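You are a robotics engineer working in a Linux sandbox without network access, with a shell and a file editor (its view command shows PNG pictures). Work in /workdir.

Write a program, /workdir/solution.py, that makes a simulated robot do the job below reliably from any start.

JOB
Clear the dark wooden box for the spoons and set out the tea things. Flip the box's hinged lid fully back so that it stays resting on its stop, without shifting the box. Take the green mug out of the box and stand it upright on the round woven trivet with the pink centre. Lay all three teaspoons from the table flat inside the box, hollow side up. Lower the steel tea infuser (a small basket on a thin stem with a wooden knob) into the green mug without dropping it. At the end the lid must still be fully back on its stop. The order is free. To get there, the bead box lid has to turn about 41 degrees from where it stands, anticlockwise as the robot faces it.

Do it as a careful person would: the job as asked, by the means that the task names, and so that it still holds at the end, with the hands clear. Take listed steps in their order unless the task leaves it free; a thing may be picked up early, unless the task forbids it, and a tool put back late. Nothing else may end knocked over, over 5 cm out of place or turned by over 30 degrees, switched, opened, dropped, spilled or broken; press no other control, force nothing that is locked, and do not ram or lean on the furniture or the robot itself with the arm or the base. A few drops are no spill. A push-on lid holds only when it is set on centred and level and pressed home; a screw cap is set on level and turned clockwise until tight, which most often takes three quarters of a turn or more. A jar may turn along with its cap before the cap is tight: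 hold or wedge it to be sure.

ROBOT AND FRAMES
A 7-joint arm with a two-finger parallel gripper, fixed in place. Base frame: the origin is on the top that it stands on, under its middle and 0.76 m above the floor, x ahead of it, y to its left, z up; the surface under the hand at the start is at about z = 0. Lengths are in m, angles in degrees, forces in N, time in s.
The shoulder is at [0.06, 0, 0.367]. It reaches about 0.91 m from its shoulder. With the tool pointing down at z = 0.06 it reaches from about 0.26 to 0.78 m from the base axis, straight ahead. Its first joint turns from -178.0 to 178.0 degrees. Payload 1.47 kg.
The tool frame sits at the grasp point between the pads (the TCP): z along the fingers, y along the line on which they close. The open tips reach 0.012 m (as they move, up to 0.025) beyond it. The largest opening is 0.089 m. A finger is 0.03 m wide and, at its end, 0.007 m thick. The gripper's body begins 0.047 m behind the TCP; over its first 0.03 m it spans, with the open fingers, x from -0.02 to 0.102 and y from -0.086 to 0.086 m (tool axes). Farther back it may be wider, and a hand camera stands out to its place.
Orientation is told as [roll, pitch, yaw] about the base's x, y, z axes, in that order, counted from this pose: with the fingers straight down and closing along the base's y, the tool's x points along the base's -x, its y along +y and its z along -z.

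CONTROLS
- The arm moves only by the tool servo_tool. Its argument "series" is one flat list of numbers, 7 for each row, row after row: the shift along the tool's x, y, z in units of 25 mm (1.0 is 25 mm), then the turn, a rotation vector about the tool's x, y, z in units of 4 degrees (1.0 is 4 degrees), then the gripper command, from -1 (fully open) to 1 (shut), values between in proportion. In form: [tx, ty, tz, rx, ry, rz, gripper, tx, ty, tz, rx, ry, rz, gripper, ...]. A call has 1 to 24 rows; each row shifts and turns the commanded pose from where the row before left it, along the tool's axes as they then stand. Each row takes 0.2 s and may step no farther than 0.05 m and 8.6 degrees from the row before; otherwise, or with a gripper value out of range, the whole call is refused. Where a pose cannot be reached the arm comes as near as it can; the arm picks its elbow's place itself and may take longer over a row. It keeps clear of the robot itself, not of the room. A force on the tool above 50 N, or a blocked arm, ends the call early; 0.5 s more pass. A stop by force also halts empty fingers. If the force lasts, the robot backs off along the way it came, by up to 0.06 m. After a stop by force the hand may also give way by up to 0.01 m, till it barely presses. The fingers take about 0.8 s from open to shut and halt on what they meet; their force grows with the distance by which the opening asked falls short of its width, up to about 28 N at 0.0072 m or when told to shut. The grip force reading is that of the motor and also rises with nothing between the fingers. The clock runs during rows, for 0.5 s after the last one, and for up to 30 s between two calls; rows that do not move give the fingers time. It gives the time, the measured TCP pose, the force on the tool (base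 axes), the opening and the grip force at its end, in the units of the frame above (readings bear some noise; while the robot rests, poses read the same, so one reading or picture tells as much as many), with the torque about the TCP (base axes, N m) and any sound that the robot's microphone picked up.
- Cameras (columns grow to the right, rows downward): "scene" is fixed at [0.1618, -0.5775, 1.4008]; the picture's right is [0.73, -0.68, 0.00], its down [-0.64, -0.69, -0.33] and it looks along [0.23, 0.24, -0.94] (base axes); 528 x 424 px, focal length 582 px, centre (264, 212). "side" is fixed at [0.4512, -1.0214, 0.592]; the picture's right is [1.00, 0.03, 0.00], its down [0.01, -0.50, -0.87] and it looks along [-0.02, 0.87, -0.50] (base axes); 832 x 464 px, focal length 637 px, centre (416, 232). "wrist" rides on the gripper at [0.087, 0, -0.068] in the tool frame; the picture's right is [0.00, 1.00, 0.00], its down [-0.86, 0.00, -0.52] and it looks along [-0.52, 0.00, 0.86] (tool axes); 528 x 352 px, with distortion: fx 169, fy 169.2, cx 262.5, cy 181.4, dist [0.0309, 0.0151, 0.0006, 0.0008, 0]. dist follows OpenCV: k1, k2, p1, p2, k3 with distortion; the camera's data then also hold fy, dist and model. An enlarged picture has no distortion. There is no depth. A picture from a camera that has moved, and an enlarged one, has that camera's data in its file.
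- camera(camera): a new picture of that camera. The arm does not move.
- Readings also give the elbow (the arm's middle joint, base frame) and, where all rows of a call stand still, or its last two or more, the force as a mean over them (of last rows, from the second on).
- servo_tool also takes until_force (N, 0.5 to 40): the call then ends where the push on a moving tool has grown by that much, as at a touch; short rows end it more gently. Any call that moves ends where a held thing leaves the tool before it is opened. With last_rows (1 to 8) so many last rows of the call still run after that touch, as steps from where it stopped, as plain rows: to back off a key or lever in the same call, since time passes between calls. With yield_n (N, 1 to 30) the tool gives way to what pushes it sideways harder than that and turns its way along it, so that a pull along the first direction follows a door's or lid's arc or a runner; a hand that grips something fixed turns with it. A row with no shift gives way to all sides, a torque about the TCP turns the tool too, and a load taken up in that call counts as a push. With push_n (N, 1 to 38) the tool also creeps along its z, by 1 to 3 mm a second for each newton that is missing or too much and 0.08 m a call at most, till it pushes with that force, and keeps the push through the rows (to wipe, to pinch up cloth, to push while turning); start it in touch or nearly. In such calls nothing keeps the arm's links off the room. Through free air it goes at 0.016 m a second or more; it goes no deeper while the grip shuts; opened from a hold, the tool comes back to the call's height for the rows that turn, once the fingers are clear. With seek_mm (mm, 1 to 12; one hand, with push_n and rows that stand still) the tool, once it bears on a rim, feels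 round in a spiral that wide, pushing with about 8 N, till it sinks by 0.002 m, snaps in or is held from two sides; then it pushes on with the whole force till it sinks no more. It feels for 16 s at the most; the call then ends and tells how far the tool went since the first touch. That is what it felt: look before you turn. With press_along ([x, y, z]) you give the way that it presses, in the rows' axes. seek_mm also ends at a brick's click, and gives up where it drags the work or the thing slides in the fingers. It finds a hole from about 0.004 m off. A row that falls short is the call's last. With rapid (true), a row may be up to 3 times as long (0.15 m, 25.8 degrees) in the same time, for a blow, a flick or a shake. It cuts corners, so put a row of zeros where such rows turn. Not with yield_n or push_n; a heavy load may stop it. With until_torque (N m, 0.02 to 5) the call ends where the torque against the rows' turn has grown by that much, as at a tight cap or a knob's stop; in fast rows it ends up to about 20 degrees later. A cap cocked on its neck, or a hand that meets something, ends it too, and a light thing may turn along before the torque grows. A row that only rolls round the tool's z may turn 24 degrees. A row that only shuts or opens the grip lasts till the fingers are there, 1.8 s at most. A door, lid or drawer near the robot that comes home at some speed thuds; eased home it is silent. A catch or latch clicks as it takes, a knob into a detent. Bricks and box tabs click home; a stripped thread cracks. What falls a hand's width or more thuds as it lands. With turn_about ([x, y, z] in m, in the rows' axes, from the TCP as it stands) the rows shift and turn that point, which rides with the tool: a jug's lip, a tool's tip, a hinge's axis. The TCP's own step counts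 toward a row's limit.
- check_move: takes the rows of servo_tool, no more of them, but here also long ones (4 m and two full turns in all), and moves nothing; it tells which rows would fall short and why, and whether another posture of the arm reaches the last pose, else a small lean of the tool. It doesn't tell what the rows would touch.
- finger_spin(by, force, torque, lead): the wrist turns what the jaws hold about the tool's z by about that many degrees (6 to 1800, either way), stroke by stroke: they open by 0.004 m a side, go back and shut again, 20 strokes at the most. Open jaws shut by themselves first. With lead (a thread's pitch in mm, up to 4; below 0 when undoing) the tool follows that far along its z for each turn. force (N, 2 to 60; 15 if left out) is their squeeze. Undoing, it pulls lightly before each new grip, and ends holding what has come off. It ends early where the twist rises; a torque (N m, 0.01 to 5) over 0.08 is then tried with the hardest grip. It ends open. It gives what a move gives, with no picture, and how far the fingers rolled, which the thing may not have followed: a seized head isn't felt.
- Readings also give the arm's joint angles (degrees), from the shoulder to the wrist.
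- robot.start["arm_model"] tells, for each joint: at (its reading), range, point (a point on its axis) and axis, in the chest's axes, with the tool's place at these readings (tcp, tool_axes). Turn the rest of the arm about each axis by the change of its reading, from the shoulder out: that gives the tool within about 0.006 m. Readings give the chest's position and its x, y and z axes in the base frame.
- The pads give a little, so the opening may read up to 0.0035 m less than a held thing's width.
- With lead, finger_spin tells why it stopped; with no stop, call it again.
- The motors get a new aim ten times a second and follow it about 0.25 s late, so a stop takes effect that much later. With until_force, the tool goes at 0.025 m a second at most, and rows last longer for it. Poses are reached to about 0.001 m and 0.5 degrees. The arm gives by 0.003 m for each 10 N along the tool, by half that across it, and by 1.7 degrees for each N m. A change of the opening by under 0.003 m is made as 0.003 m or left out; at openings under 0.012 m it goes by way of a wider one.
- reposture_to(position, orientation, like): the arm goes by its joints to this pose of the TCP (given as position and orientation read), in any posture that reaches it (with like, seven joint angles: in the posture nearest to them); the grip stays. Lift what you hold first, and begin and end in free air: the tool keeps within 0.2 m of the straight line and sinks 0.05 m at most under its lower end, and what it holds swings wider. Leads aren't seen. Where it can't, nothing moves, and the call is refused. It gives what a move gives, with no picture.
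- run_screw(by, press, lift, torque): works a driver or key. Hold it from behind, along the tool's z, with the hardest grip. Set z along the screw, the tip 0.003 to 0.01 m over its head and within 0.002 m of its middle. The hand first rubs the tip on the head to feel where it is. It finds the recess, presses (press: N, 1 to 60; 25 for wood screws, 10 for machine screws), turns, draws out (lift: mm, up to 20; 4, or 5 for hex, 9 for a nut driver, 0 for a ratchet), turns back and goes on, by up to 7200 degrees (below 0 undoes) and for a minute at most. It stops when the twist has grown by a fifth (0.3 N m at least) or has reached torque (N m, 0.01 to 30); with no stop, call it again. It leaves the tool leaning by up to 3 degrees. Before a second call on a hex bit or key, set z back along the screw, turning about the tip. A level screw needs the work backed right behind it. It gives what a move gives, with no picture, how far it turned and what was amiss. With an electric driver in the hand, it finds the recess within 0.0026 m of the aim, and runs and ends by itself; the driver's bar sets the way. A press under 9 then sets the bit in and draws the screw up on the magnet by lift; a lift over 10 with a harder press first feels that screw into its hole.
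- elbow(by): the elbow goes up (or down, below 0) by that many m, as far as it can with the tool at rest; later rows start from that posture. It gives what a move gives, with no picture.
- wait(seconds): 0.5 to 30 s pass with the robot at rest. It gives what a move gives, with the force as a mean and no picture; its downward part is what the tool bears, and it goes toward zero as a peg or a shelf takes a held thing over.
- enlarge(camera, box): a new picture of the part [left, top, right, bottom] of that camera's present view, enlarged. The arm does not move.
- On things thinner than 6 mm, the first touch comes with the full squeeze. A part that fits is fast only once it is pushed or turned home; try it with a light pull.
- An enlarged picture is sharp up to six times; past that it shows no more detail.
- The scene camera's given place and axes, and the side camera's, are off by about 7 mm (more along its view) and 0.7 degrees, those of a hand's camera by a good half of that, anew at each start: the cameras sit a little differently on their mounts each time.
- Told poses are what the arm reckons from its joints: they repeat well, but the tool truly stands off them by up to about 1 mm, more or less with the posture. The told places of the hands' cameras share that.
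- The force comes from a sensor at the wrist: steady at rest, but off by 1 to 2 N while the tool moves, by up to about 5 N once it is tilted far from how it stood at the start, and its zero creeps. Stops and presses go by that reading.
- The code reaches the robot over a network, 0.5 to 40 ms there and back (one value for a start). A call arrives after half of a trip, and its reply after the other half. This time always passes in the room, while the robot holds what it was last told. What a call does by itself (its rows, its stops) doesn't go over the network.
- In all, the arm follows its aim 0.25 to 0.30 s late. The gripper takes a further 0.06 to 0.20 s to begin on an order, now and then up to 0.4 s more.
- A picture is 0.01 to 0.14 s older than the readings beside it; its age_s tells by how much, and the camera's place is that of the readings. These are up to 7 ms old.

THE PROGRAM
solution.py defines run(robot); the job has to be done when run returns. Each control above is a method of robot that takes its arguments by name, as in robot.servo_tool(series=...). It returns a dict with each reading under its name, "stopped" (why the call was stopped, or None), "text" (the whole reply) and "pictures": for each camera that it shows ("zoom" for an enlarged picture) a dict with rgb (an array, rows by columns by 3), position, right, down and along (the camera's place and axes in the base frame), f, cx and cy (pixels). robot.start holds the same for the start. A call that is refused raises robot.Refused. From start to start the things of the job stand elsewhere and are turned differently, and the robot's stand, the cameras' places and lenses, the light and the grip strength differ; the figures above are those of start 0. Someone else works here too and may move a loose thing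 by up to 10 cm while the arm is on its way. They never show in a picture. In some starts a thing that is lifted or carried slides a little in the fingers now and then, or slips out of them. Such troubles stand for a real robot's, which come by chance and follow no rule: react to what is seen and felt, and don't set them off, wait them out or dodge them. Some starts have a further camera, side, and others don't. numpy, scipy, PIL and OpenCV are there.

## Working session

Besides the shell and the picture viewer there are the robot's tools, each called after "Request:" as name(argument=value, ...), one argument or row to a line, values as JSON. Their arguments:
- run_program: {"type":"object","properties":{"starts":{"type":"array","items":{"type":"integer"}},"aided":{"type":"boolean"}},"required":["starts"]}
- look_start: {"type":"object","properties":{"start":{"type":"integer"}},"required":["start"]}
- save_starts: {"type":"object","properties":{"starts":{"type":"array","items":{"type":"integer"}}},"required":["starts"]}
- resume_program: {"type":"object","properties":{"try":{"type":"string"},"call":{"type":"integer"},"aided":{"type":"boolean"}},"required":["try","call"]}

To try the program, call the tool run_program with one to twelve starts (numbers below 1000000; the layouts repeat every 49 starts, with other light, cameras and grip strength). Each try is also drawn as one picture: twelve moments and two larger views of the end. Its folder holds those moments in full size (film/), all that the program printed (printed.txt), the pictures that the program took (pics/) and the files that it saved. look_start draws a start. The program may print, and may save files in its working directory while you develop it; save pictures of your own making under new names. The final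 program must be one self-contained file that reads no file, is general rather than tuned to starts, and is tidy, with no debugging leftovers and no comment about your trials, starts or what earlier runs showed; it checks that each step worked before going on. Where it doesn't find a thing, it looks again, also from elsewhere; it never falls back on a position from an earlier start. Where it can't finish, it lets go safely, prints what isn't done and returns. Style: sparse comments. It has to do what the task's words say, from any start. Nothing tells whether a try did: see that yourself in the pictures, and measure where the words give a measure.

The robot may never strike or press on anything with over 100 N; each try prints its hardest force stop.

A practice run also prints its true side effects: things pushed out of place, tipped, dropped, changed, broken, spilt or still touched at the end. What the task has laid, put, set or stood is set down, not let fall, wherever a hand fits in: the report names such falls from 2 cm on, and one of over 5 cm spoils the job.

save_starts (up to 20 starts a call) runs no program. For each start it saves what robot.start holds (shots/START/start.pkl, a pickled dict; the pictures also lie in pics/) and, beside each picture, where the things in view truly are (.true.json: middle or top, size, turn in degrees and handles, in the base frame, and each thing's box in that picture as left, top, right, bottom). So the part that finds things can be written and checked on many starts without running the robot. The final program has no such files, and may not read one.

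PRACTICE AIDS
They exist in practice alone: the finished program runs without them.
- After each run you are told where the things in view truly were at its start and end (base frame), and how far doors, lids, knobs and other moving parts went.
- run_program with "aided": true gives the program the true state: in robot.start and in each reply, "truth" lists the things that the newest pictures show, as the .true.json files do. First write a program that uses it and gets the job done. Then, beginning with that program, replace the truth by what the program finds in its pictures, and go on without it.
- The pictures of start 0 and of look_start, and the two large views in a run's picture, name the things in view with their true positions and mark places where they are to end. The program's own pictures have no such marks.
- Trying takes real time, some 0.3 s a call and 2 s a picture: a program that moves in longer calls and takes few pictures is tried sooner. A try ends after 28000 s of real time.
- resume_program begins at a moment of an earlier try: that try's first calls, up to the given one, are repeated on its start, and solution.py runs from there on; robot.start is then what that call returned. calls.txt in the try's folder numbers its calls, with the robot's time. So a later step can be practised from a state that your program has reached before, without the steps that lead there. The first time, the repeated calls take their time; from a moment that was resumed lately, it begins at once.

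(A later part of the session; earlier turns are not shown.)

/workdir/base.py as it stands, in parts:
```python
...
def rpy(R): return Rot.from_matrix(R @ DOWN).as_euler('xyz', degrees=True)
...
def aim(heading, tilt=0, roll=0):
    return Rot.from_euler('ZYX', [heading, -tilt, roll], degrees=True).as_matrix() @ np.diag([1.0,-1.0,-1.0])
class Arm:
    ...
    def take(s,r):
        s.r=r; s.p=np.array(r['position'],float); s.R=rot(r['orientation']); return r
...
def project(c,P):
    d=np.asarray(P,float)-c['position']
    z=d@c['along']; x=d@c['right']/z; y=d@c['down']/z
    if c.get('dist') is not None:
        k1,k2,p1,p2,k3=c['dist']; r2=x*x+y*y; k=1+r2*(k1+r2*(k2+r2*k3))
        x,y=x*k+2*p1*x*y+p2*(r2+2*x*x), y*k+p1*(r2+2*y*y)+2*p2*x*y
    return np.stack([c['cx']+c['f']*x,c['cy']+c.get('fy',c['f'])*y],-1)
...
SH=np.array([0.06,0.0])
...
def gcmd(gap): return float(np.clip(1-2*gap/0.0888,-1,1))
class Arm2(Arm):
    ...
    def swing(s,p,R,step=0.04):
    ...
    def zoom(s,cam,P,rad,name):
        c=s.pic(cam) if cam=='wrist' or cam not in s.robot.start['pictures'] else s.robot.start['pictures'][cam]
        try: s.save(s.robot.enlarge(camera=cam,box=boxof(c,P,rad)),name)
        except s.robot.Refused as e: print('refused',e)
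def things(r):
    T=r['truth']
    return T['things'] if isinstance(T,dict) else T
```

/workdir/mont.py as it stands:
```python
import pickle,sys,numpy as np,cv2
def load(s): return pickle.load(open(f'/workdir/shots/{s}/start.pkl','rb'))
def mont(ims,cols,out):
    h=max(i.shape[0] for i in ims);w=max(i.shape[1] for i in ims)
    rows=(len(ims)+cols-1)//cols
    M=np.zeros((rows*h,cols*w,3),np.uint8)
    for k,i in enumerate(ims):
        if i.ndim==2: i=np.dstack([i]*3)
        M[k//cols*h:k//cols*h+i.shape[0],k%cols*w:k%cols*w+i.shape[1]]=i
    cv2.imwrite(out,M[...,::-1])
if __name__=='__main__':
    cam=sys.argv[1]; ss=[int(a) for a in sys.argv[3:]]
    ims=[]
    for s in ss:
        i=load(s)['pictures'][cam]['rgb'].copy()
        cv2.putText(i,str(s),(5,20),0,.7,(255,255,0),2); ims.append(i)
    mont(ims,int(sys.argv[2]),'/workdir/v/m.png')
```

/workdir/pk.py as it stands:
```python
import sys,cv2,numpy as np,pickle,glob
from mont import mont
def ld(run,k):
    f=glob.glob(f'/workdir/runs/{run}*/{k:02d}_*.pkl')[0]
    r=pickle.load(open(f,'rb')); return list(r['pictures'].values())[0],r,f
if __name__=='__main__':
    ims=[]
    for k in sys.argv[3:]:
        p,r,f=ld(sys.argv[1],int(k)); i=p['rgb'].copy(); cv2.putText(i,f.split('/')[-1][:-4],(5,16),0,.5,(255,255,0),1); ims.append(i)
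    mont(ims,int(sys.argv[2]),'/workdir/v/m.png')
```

View /workdir/v/m1.png

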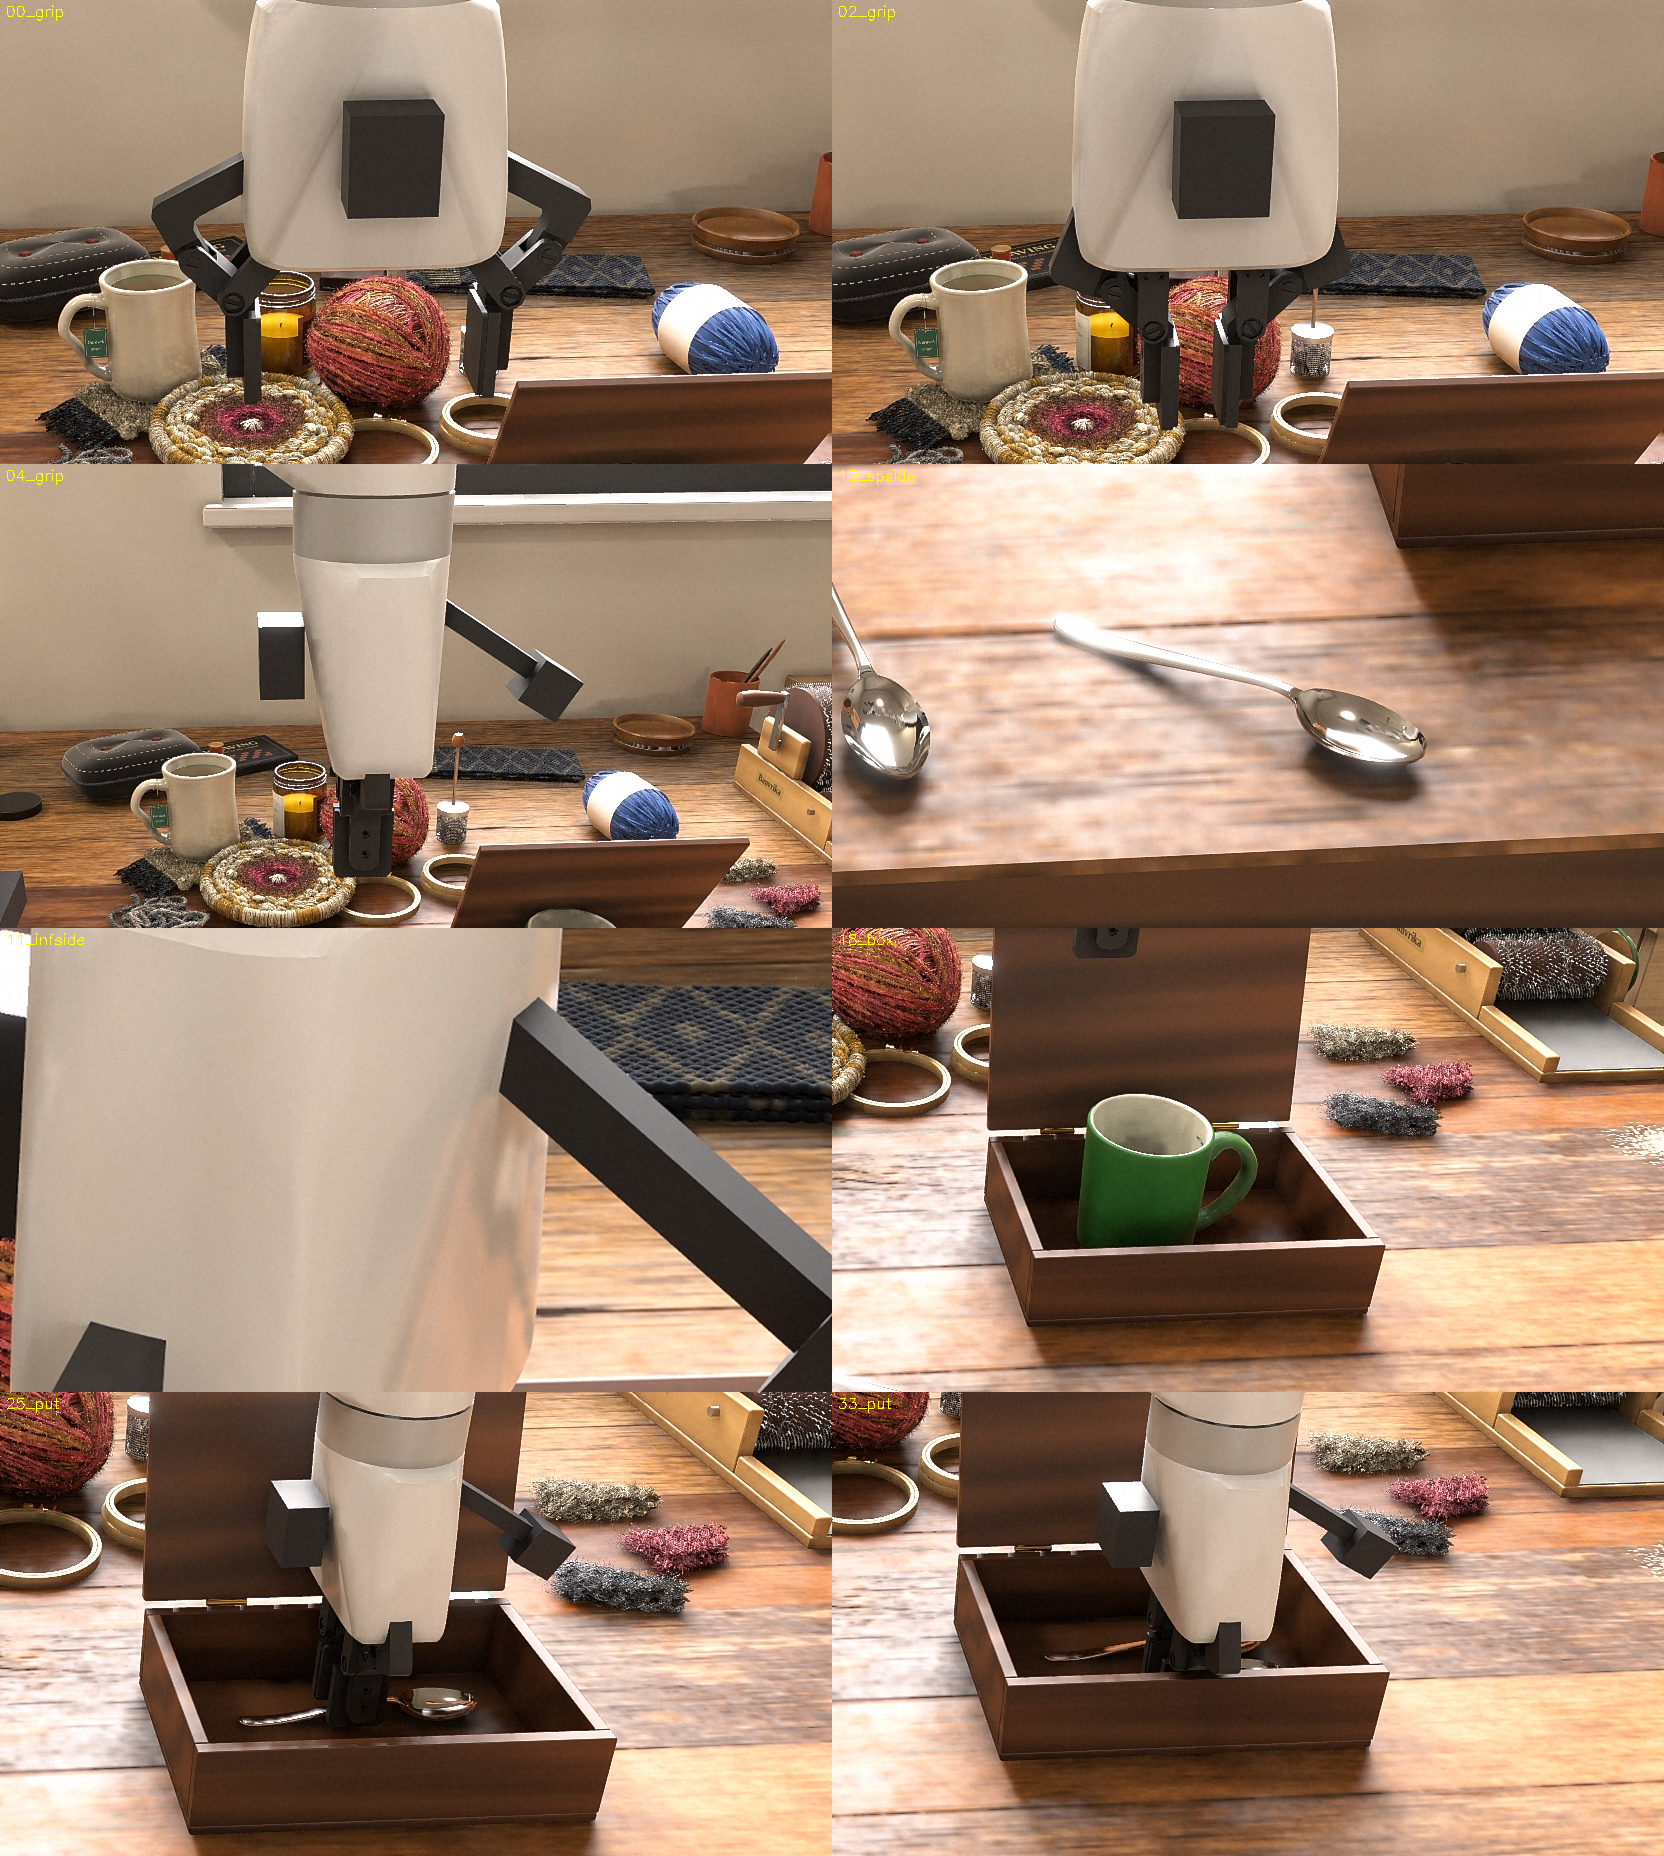

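View /workdir/v/m.png

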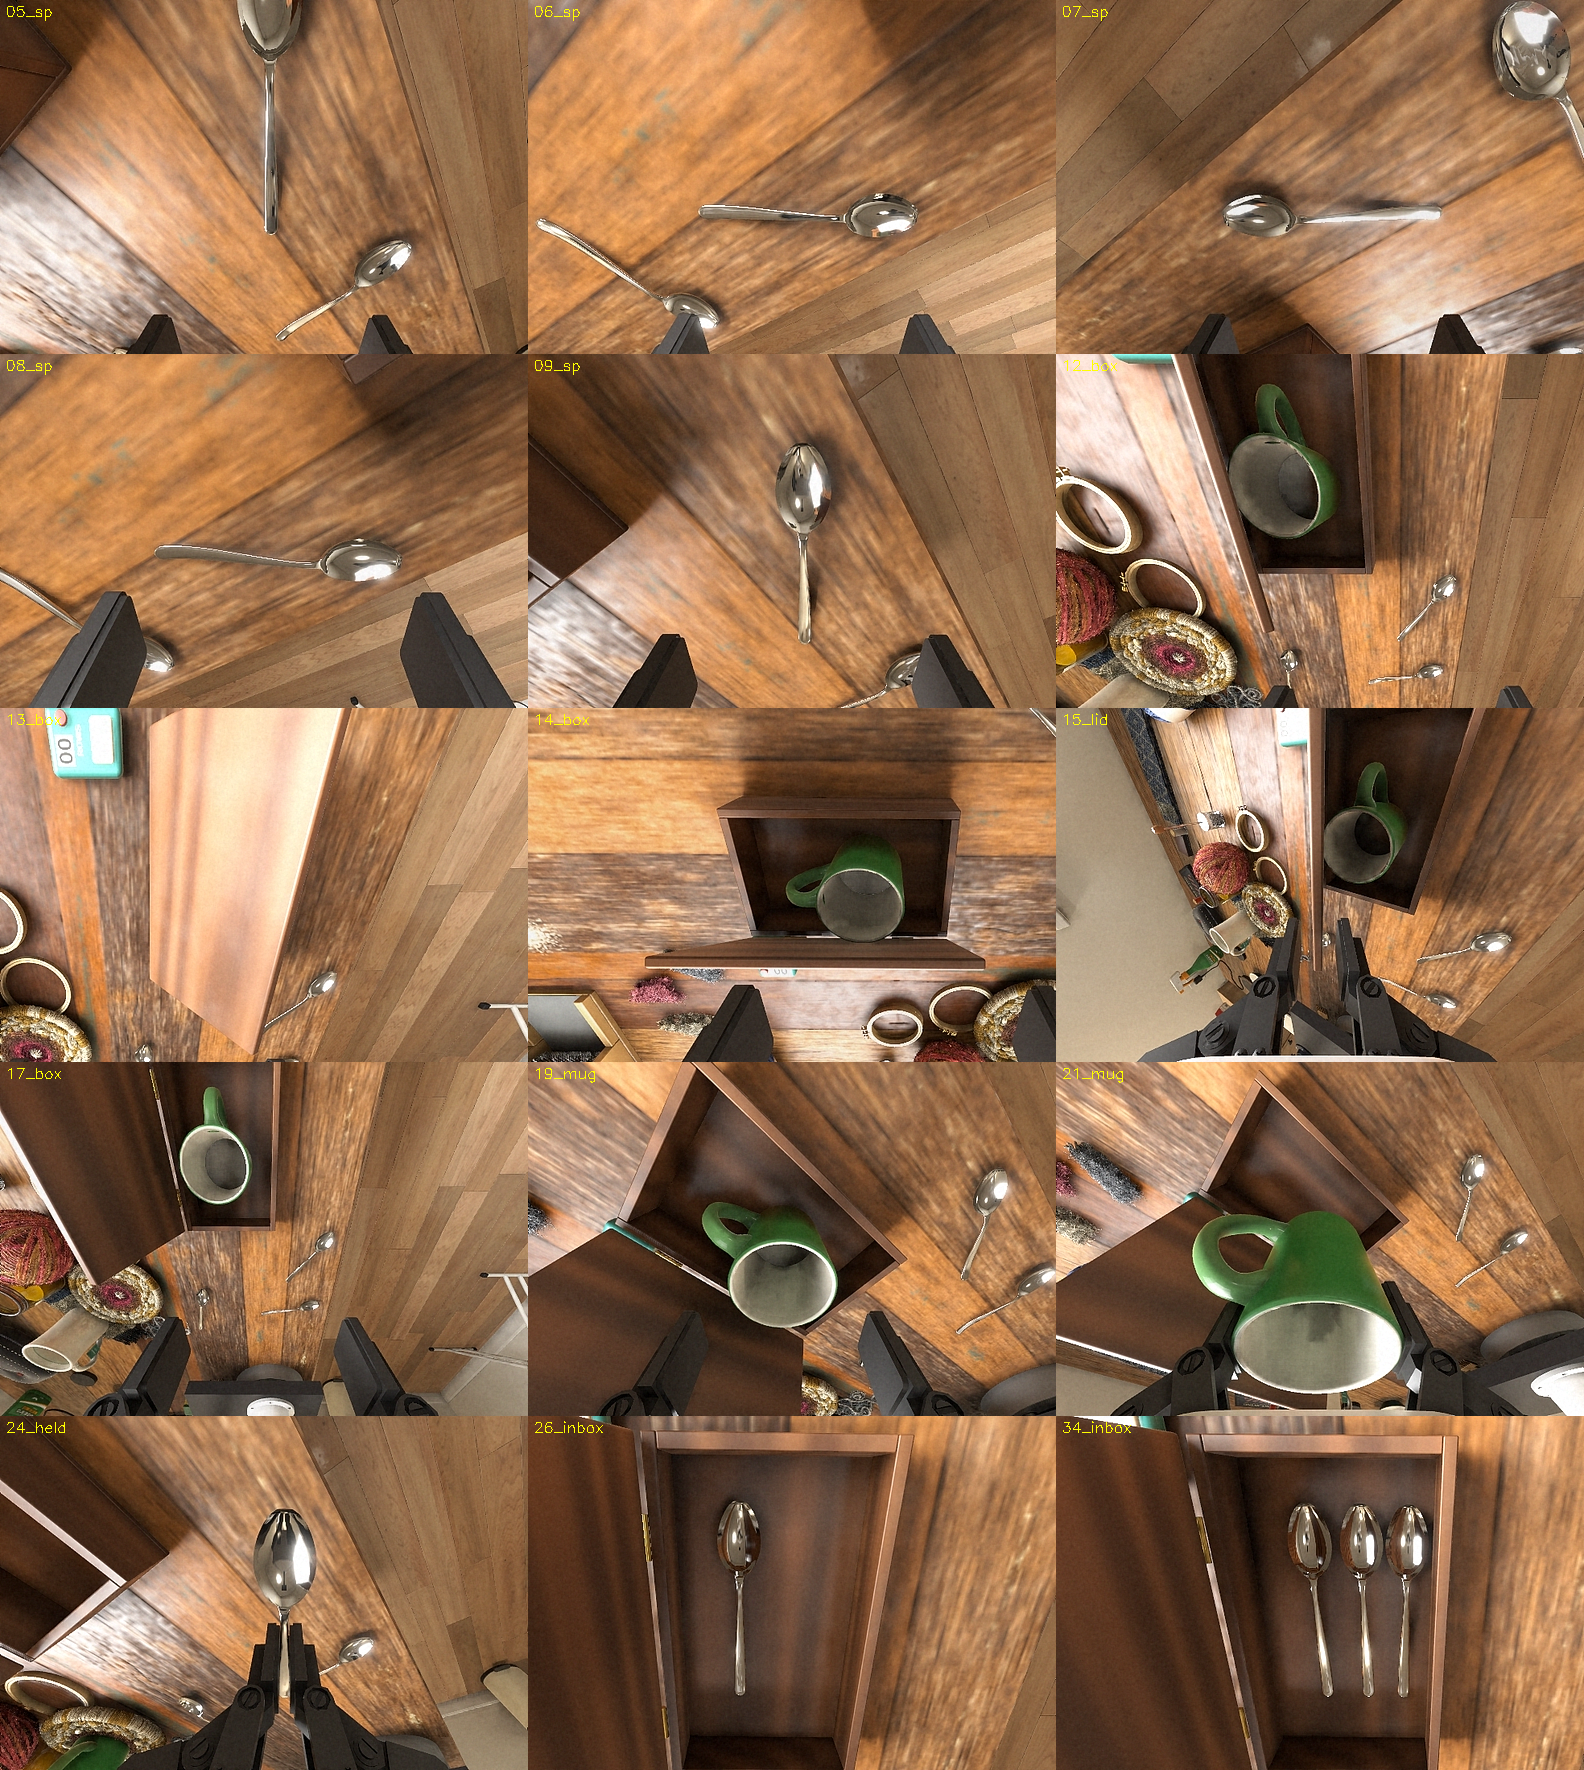

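```bash
cd /workdir; cat > meas.py <<'E'
from pk import *
from base import *
def plane_img(c,O,U,V,ur,vr,res):
    u=np.arange(ur[0],ur[1],res);v=np.arange(vr[1],vr[0],-res)
    P=np.asarray(O)+u[None,:,None]*np.asarray(U)+v[:,None,None]*np.asarray(V)
    uv=project(c,P).astype(np.float32)
    return cv2.remap(c['rgb'],uv[...,0]-.5,uv[...,1]-.5,cv2.INTER_LINEAR)
def grid(im,ur,vr,res,st=0.01):
    im=im.copy()
    for u in np.arange(np.ceil(ur[0]/st)*st,ur[1],st):
        x=int(round((u-ur[0])/res)); im[::4,min(x,im.shape[1]-1)]=(0,255,255); cv2.putText(im,f'{u*1000:.0f}',(x-8,10),0,.33,(255,255,0))
    for v in np.arange(np.ceil(vr[0]/st)*st,vr[1],st):
        y=int(round((vr[1]-v)/res)); im[min(y,im.shape[0]-1),::4]=(0,255,255); cv2.putText(im,f'{v*1000:.0f}',(0,y),0,.33,(255,255,0))
    return im
if __name__=='__main__':
    ims=[]
    for k in (0,2,3,4):
        c,r,f=ld('005',k); ur,vr=(-.11,.12),(-.04,.19)
        ims.append(grid(plane_img(c,[0.4209,-.13,0.301],[1,0,0],[0,0,1],ur,vr,.0003),ur,vr,.0003))
    mont(ims,2,'v/m.png')
E
python3 meas.py; python3 pk.py 005 3 35 36 39 41 >/dev/null; cp v/m.png v/m1.png; python3 meas.py; python3 - <<'E'
from pk import *
for k in (22,23,25,26,27,29,30,31,33,34,37,40):
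    c,r,f=ld('005',k); T=r['truth']; T=T['things'] if isinstance(T,dict) else T
    print(f[-14:],[(t['name'][:6],t.get('centre',t.get('top')),t.get('yaw'),t.get('tilt')) for t in T if t['name'] in('teaspoon','bead box','mug','filled tea infuser')])
E
```

```text
/22_mugset.pkl [('mug', [0.399, 0.322, 0.072], -45.0, 0), ('teaspo', [0.465, -0.07, 0.007], -34.0, 0), ('bead b', [0.65, 0.07, 0.006], 0.0, None), ('teaspo', [0.332, -0.042, 0.007], -73.0, 0), ('teaspo', [0.326, 0.168, 0.007], -13.0, 0), ('filled', [0.612, 0.465, 0.07], 27.0, 0)]
t3/23_held.pkl [('mug', [0.398, 0.322, 0.071], -45.0, 1), ('teaspo', [0.465, -0.071, 0.082], -34.0, 1), ('bead b', [0.65, 0.07, 0.006], 0.0, None), ('teaspo', [0.332, -0.042, 0.007], -73.0, 0), ('teaspo', [0.326, 0.168, 0.007], -13.0, 0), ('filled', [0.612, 0.465, 0.07], 27.0, 0), ('bead b', [0.65, 0.07, 0.028], 0.0, 0)]
rt3/25_put.pkl [('mug', [0.398, 0.322, 0.071], -45.0, 1), ('teaspo', [0.657, 0.095, 0.013], 1.0, 5), ('bead b', [0.649, 0.075, 0.006], 0.0, None), ('teaspo', [0.332, -0.042, 0.007], -73.0, 0), ('teaspo', [0.326, 0.168, 0.007], -13.0, 0), ('filled', [0.612, 0.465, 0.07], 27.0, 0), ('bead b', [0.649, 0.075, 0.028], 0.0, 0)]
3/26_inbox.pkl [('mug', [0.398, 0.322, 0.071], -45.0, 1), ('teaspo', [0.657, 0.095, 0.013], 1.0, 5), ('bead b', [0.649, 0.076, 0.006], 0.0, None), ('teaspo', [0.332, -0.042, 0.007], -73.0, 0), ('teaspo', [0.326, 0.168, 0.007], -13.0, 0), ('filled', [0.612, 0.465, 0.07], 27.0, 0), ('bead b', [0.649, 0.076, 0.028], 0.0, 0)]
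t3/27_held.pkl [('mug', [0.398, 0.322, 0.071], -45.0, 1), ('teaspo', [0.657, 0.095, 0.013], 1.0, 5), ('bead b', [0.649, 0.076, 0.006], 0.0, None), ('teaspo', [0.332, -0.041, 0.081], -73.0, 0), ('teaspo', [0.326, 0.168, 0.007], -13.0, 0), ('filled', [0.612, 0.465, 0.07], 27.0, 0), ('bead b', [0.649, 0.076, 0.028], 0.0, 0)]
rt3/29_put.pkl [('mug', [0.398, 0.322, 0.071], -45.0, 1), ('teaspo', [0.657, 0.095, 0.013], 1.0, 5), ('bead b', [0.649, 0.076, 0.006], 0.0, None), ('teaspo', [0.657, 0.062, 0.013], 0.0, 0), ('teaspo', [0.326, 0.168, 0.007], -13.0, 0), ('filled', [0.612, 0.465, 0.07], 27.0, 0), ('bead b', [0.649, 0.076, 0.028], 0.0, 0)]
3/30_inbox.pkl [('mug', [0.398, 0.322, 0.071], -45.0, 1), ('teaspo', [0.657, 0.095, 0.013], 1.0, 5), ('bead b', [0.649, 0.076, 0.006], 0.0, None), ('teaspo', [0.657, 0.062, 0.013], 0.0, 0), ('teaspo', [0.326, 0.168, 0.007], -13.0, 0), ('filled', [0.612, 0.465, 0.07], 27.0, 0), ('bead b', [0.649, 0.076, 0.028], 0.0, 0)]
t3/31_held.pkl [('mug', [0.398, 0.322, 0.071], -45.0, 1), ('teaspo', [0.657, 0.095, 0.013], 1.0, 5), ('bead b', [0.649, 0.076, 0.006], 0.0, None), ('teaspo', [0.657, 0.062, 0.013], 0.0, 0), ('teaspo', [0.326, 0.168, 0.081], -13.0, 0), ('filled', [0.612, 0.465, 0.07], 27.0, 0)]
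rt3/33_put.pkl [('mug', [0.398, 0.322, 0.071], -45.0, 1), ('teaspo', [0.658, 0.092, 0.013], 1.0, 5), ('bead b', [0.65, 0.073, 0.006], 0.0, None), ('teaspo', [0.658, 0.059, 0.013], 0.0, 1), ('teaspo', [0.657, 0.029, 0.013], -1.0, 5), ('filled', [0.612, 0.465, 0.07], 27.0, 0), ('bead b', [0.65, 0.073, 0.028], 0.0, 0)]
3/34_inbox.pkl [('mug', [0.398, 0.322, 0.071], -45.0, 1), ('teaspo', [0.657, 0.09, 0.013], 0.0, 5), ('bead b', [0.649, 0.07, 0.006], 0.0, None), ('teaspo', [0.657, 0.056, 0.013], 0.0, 0), ('teaspo', [0.656, 0.026, 0.013], -1.0, 5), ('filled', [0.612, 0.465, 0.07], 27.0, 0), ('bead b', [0.649, 0.07, 0.028], 0.0, 0)]
37_infheld.pkl [('mug', [0.398, 0.322, 0.071], -45.0, 1), ('teaspo', [0.657, 0.09, 0.013], 0.0, 5), ('bead b', [0.649, 0.07, 0.006], 0.0, None), ('teaspo', [0.657, 0.056, 0.013], 0.0, 0), ('teaspo', [0.656, 0.026, 0.013], -1.0, 5), ('filled', [0.613, 0.464, 0.21], 27.0, 1)]
rt3/40_end.pkl [('mug', [0.398, 0.322, 0.07], -45.0, 1), ('teaspo', [0.657, 0.09, 0.013], 0.0, 5), ('bead b', [0.649, 0.07, 0.006], 0.0, None), ('teaspo', [0.657, 0.056, 0.013], 0.0, 0), ('teaspo', [0.656, 0.026, 0.013], -1.0, 5), ('filled', [0.385, 0.337, 0.099], 33.0, 1)]
```

View /workdir/v/m.png

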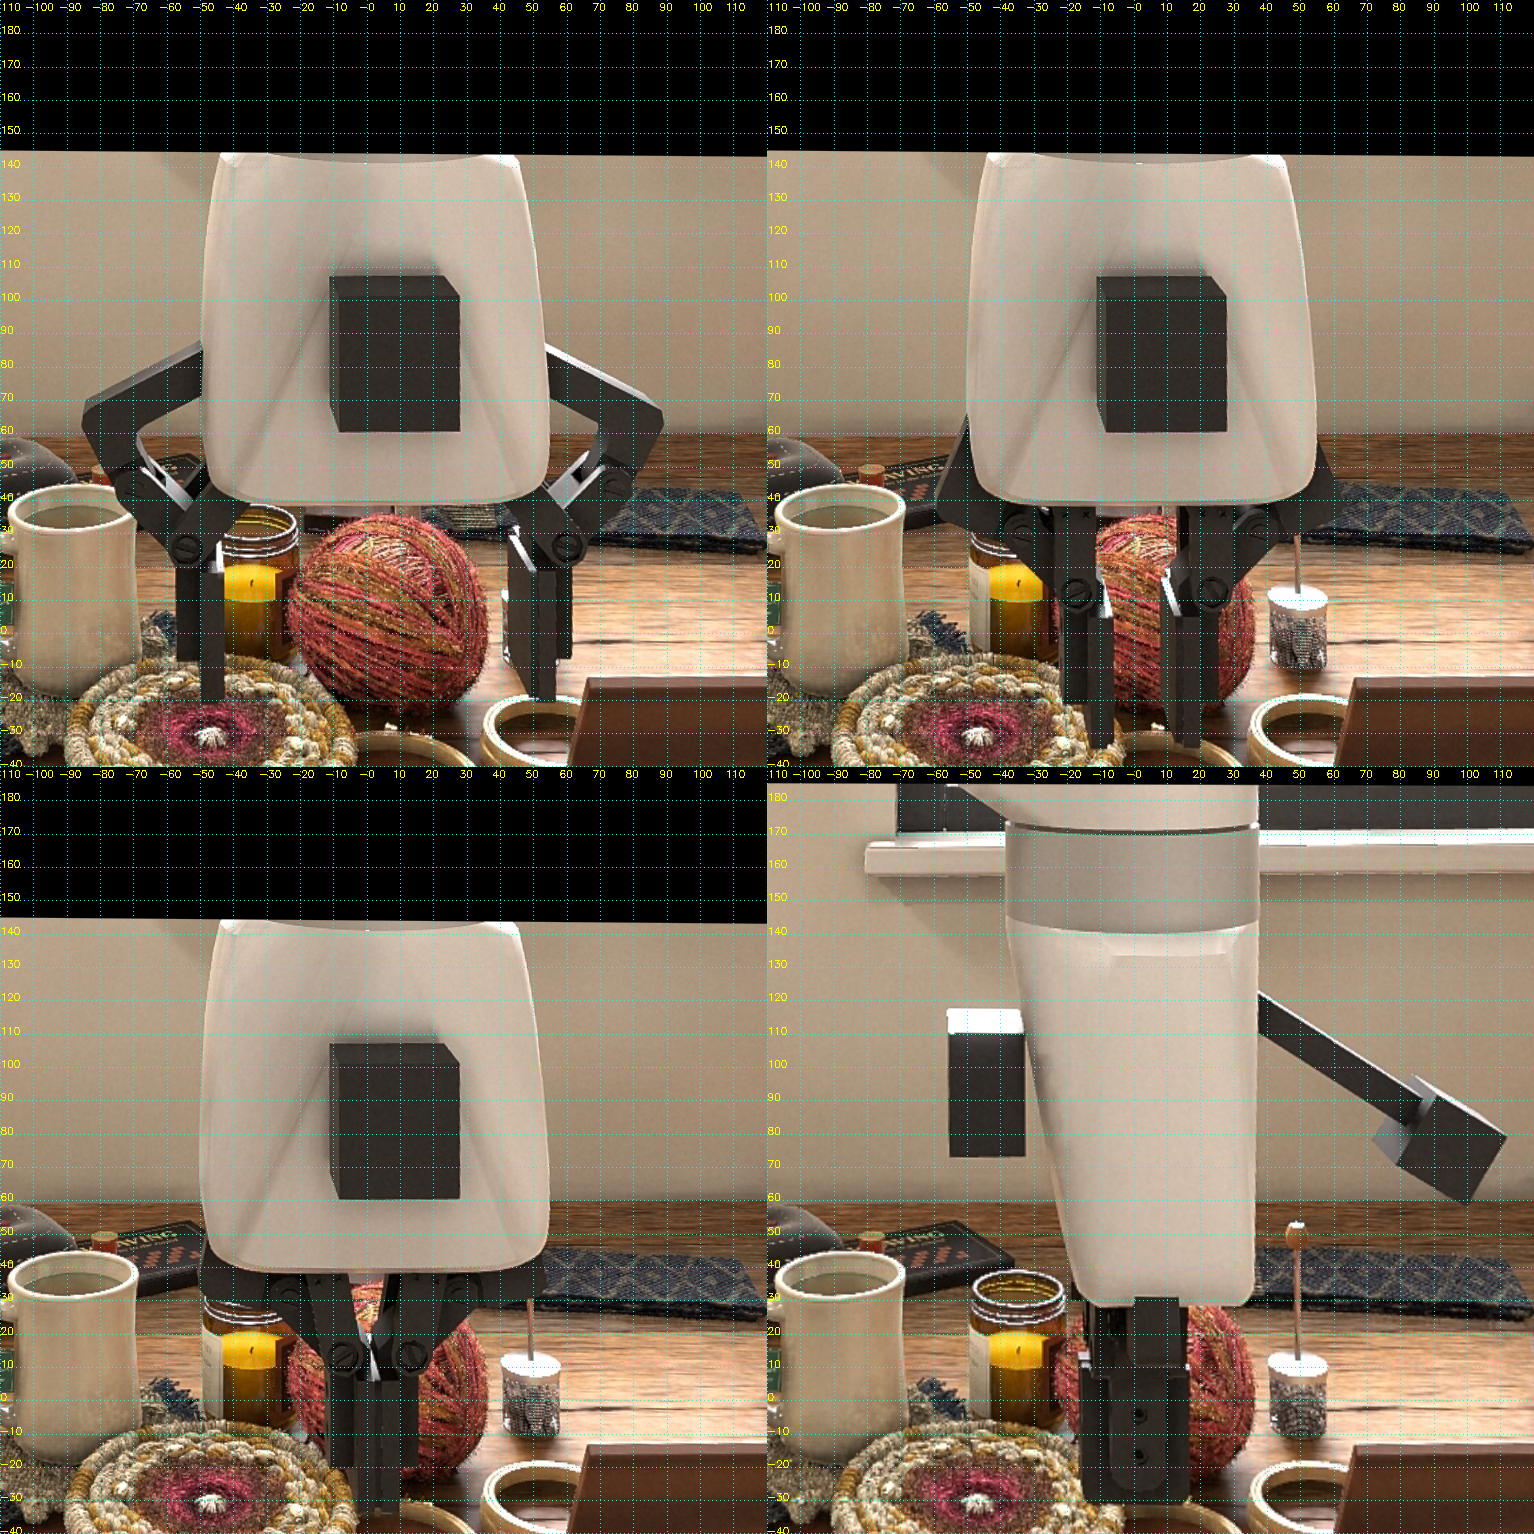

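View /workdir/v/m1.png

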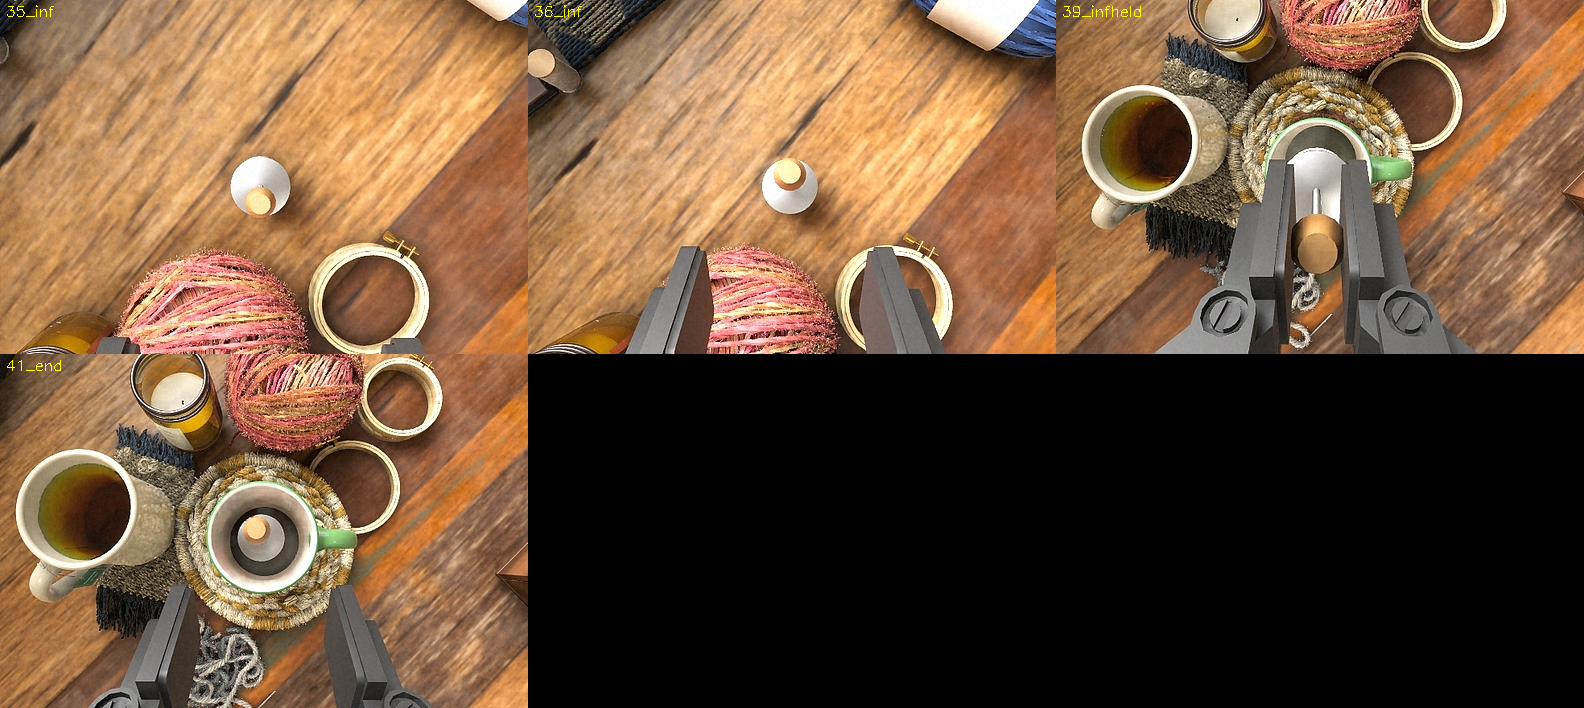

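```bash
cd /workdir; cat > ov.py <<'E'
from mont import *
from base import *
def wire(im,c,lo,hi,col=(0,255,0),s=1):
    C=np.array([[x,y,z] for x in (lo[0],hi[0]) for y in (lo[1],hi[1]) for z in (lo[2],hi[2])])
    u=project(c,C)*s
    for i in range(8):
        for b in (1,2,4):
            if not i&b: cv2.line(im,tuple(u[i].astype(int)),tuple(u[i|b].astype(int)),col,1)
ims=[]
for s,cam in ((0,'side'),(2,'side'),(3,'side'),(35,'side'),(24,'side'),(34,'side')):
    c=load(s)['pictures'][cam]; im=c['rgb'].copy(); wire(im,c,(-0.14,-0.12,0.07),(0.14,0.2,0.1)); ims.append(im)
mont(ims,2,'v/m.png')
E
python3 ov.py
cat base.py > solution.py; cat >> solution.py <<'E'
def run(robot):
    a=Arm2(robot)
    T=things(robot.start)
    g=lambda n:[t for t in T if t['name']==n]
    r=a.take(robot.reposture_to(position=[0.35,0.15,0.3],orientation=rpy(aim(25)).tolist(),like=[25,0,0,110,0,70,0]))
    a.zoom('wrist',[0.1,0.05,.08],0.2,'stand')
    a.swing([0.3,-0.2,0.3],aim(-40)); a.zoom('wrist',[0.1,0.0,.08],0.2,'stand')
    a.swing([0.25,0.3,0.3],aim(60)); a.zoom('wrist',[0.1,0.1,.08],0.2,'stand')
    a.grip=gcmd(0.026)
    a.swing([0.35,0.15,0.2],aim(25))
    for sp in g('teaspoon'):
        c=np.array(sp['centre'])
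        if np.hypot(*c[:2])>0.27: continue
        for flip in (0,180):
          for tilt in (-30,-15,0,15,30):
            for roll in (-15,0,15):
                R=aim(sp['yaw']+flip,tilt,roll); p=c-R[:,2]*0.018
                if R[:2,2]@(c[:2]-SH)>0.01: continue
                rv=np.degrees(Rot.from_matrix(a.R.T@R).as_rotvec())
                q=p-R[:,2]*0.1
                t=time.time()
                r=robot.check_move(series=[*(a.R.T@(q-a.p)/0.025),*(rv/4),a.grip,0,0,4,0,0,0,a.grip])
                print(flip,tilt,roll,round(time.time()-t,2),r['text'])
        print(r)
    print(robot.elbow(by=0.2)['text'])
E
```

```text
(no output)
```

Request:
run_program(
  starts=[35],
  aided=true,
)

```text
start 35: the program ran to its end; ended at 13 s after 31 calls; force stops 0; side effects: none; picture: runs/006_start35/film.png
truly, at the start (base frame, m): bead box lid middle [0.7, 0.105, 0.124], turned to 58.6 degrees (shut 0.0, open 100.0); mug middle [0.698, 0.075, 0.054], turned 0.0 degrees; round weaving middle [0.437, 0.336, 0.021], turned 0.0 degrees; teaspoon middle [0.368, 0.051, 0.007], turned -172.0 degrees; bead box top [0.7, 0.07, 0.006], turned 0.0 degrees; teaspoon middle [0.193, 0.098, 0.007], turned -59.0 degrees; teaspoon middle [0.448, 0.206, 0.007], turned 179.0 degrees; filled tea infuser middle [0.774, 0.44, 0.07], turned 120.0 degrees; thick speckled yarn middle [0.304, 0.26, 0.007]; slate yarn middle [0.309, 0.271, 0.003]; short speckled yarn middle [0.323, 0.284, 0.005]; charcoal yarn middle [0.309, 0.277, 0.004]; long speckled yarn middle [0.311, 0.286, 0.006]; blue-grey yarn middle [0.284, 0.286, 0.005]; ten-centimetre embroidery hoop middle [0.545, 0.312, 0.005], turned 159.0 degrees; ten-centimetre embroidery hoop outer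 ring middle [0.546, 0.316, 0.005], turned 159.0 degrees
truly, at the end (base frame, m): bead box lid middle [0.7, 0.105, 0.124], turned to 58.6 degrees (shut 0.0, open 100.0); mug middle [0.698, 0.075, 0.054], turned 0.0 degrees; round weaving middle [0.437, 0.336, 0.021], turned 0.0 degrees; teaspoon middle [0.368, 0.051, 0.007], turned -172.0 degrees; bead box top [0.7, 0.07, 0.006], turned 0.0 degrees; teaspoon middle [0.193, 0.098, 0.007], turned -59.0 degrees; teaspoon middle [0.448, 0.206, 0.007], turned 179.0 degrees; filled tea infuser middle [0.774, 0.44, 0.07], turned 120.0 degrees; tapestry needle middle [0.313, 0.215, 0.001], turned -90.0 degrees; thick speckled yarn middle [0.304, 0.26, 0.007]; slate yarn middle [0.309, 0.271, 0.003]; charcoal yarn middle [0.309, 0.277, 0.004]; short speckled yarn middle [0.323, 0.284, 0.005]; long speckled yarn middle [0.311, 0.286, 0.006]; blue-grey yarn middle [0.284, 0.286, 0.005]; tea bag tag middle [0.302, 0.418, 0.063], turned to 1.2 degrees (shut -35.0, open 35.0)
truly, parts that move: bead box lid turns from 0 (shut) to 100 (open) degrees: 58.6 at the start, 58.6 to 58.6 on the way, 58.6 at the end; tea bag tag turns from -35 (shut) to 35 (open) degrees: 1.2 at the start, 1.2 to 1.2 on the way, 1.2 at the end
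.0, 'tilt': 0, 'foot_top_z': [0.0, 0.014], 'handles': [[0.387, 0.054, 0.007]]}, {'name': 'bead box', 'top': [0.7, 0.07, 0.006], 'size': [0.2, 0.12], 'yaw': 0.0}, {'name': 'teaspoon', 'centre': [0.193, 0.098, 0.007], 'size': [0.14, 0.029, 0.014], 'yaw': -59.0, 'tilt': 0, 'foot_top_z': [0.0, 0.014], 'handles': [[0.183, 0.115, 0.007]]}, {'name': 'teaspoon', 'centre': [0.448, 0.206, 0.007], 'size': [0.14, 0.029, 0.014], 'yaw': 179.0, 'tilt': 0, 'foot_top_z': [0.0, 0.014], 'handles': [[0.467, 0.206, 0.007]]}, {'name': 'filled tea infuser', 'centre': [0.774, 0.44, 0.07], 'size': [0.04, 0.04, 0.14], 'yaw': 120.0, 'tilt': 0, 'foot_top_z': [0.0, 0.14]}, {'name': 'tapestry needle', 'centre': [0.313, 0.215, 0.001], 'size': [0.002, 0.002, 0.051], 'yaw': -90.0, 'tilt': 90, 'foot_top_z': [0.0, 0.002]}, {'name': 'thick speckled yarn', 'centre': [0.304, 0.26, 0.007], 'corners': [[0.271, 0.295, 0.002], [0.272, 0.241, 0.003], [0.306, 0.212, 0.004], [0.356, 0.284, 0.006]], 'top_z': 0.017}, {'name': 'slate yarn', 'centre': [0.309, 0.271, 0.003], 'corners': [[0.283, 0.291, 0.002], [0.273, 0.264, 0.007], [0.339, 0.245, 0.002], [0.348, 0.268, 0.002]], 'top_z': 0.01}, {'name': 'charcoal yarn', 'centre': [0.309, 0.277, 0.004], 'corners': [[0.314, 0.304, 0.005], [0.278, 0.27, 0.002], [0.317, 0.254, 0.005], [0.343, 0.283, 0.006]], 'top_z': 0.01}, {'name': 'short speckled yarn', 'centre': [0.323, 0.284, 0.005], 'corners': [[0.334, 0.31, 0.002], [0.301, 0.295, 0.008], [0.301, 0.266, 0.006], [0.36, 0.278, 0.002]], 'top_z': 0.011}, {'name': 'long speckled yarn', 'centre': [0.311, 0.286, 0.006], 'corners': [[0.326, 0.332, 0.002], [0.28, 0.297, 0.008], [0.287, 0.258, 0.017], [0.344, 0.24, 0.002]], 'top_z': 0.018}, {'name': 'blue-grey yarn', 'centre': [0.284, 0.286, 0.005], 'corners': [[0.295, 0.332, 0.002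], [0.273, 0.339, 0.002], [0.283, 0.251, 0.006], [0.312, 0.256, 0.007]], 'top_z': 0.012}, {'name': 'tea bag tag', 'centre': [0.302, 0.418, 0.063], 'moves': 'turns', 'axis': [-0.09, 1.0, -0.03], 'pivot': [0.301, 0.425, 0.098], 'now': 1.2, 'shut_open': [-35.0, 35.0]}], 'pictures': {}}
clock: 12.8
position: [0.3503, 0.15, 0.1994]
orientation: [-0.3, 0.3, -155.2]
force: [0.2, -0.1, -0.3]
wrist_torque: [0.01, 0.03, 0.0]
finger_gap: 0.0265
grasp_force: 0.1
joint angles: [24.1, -15.1, 3.3, 156.2, 1.8, 38.6, 1.1]
elbow: [0.035, -0.008, 0.664]
out of reach, approached as far as the arm can: row 1
chest position: [0.0003, -0.0, 0.367]
chest axes: [[1.0, 0.0, 0.0], [0.0, 1.0, 0.0], [0.0, 0.0, 1.0]]
```

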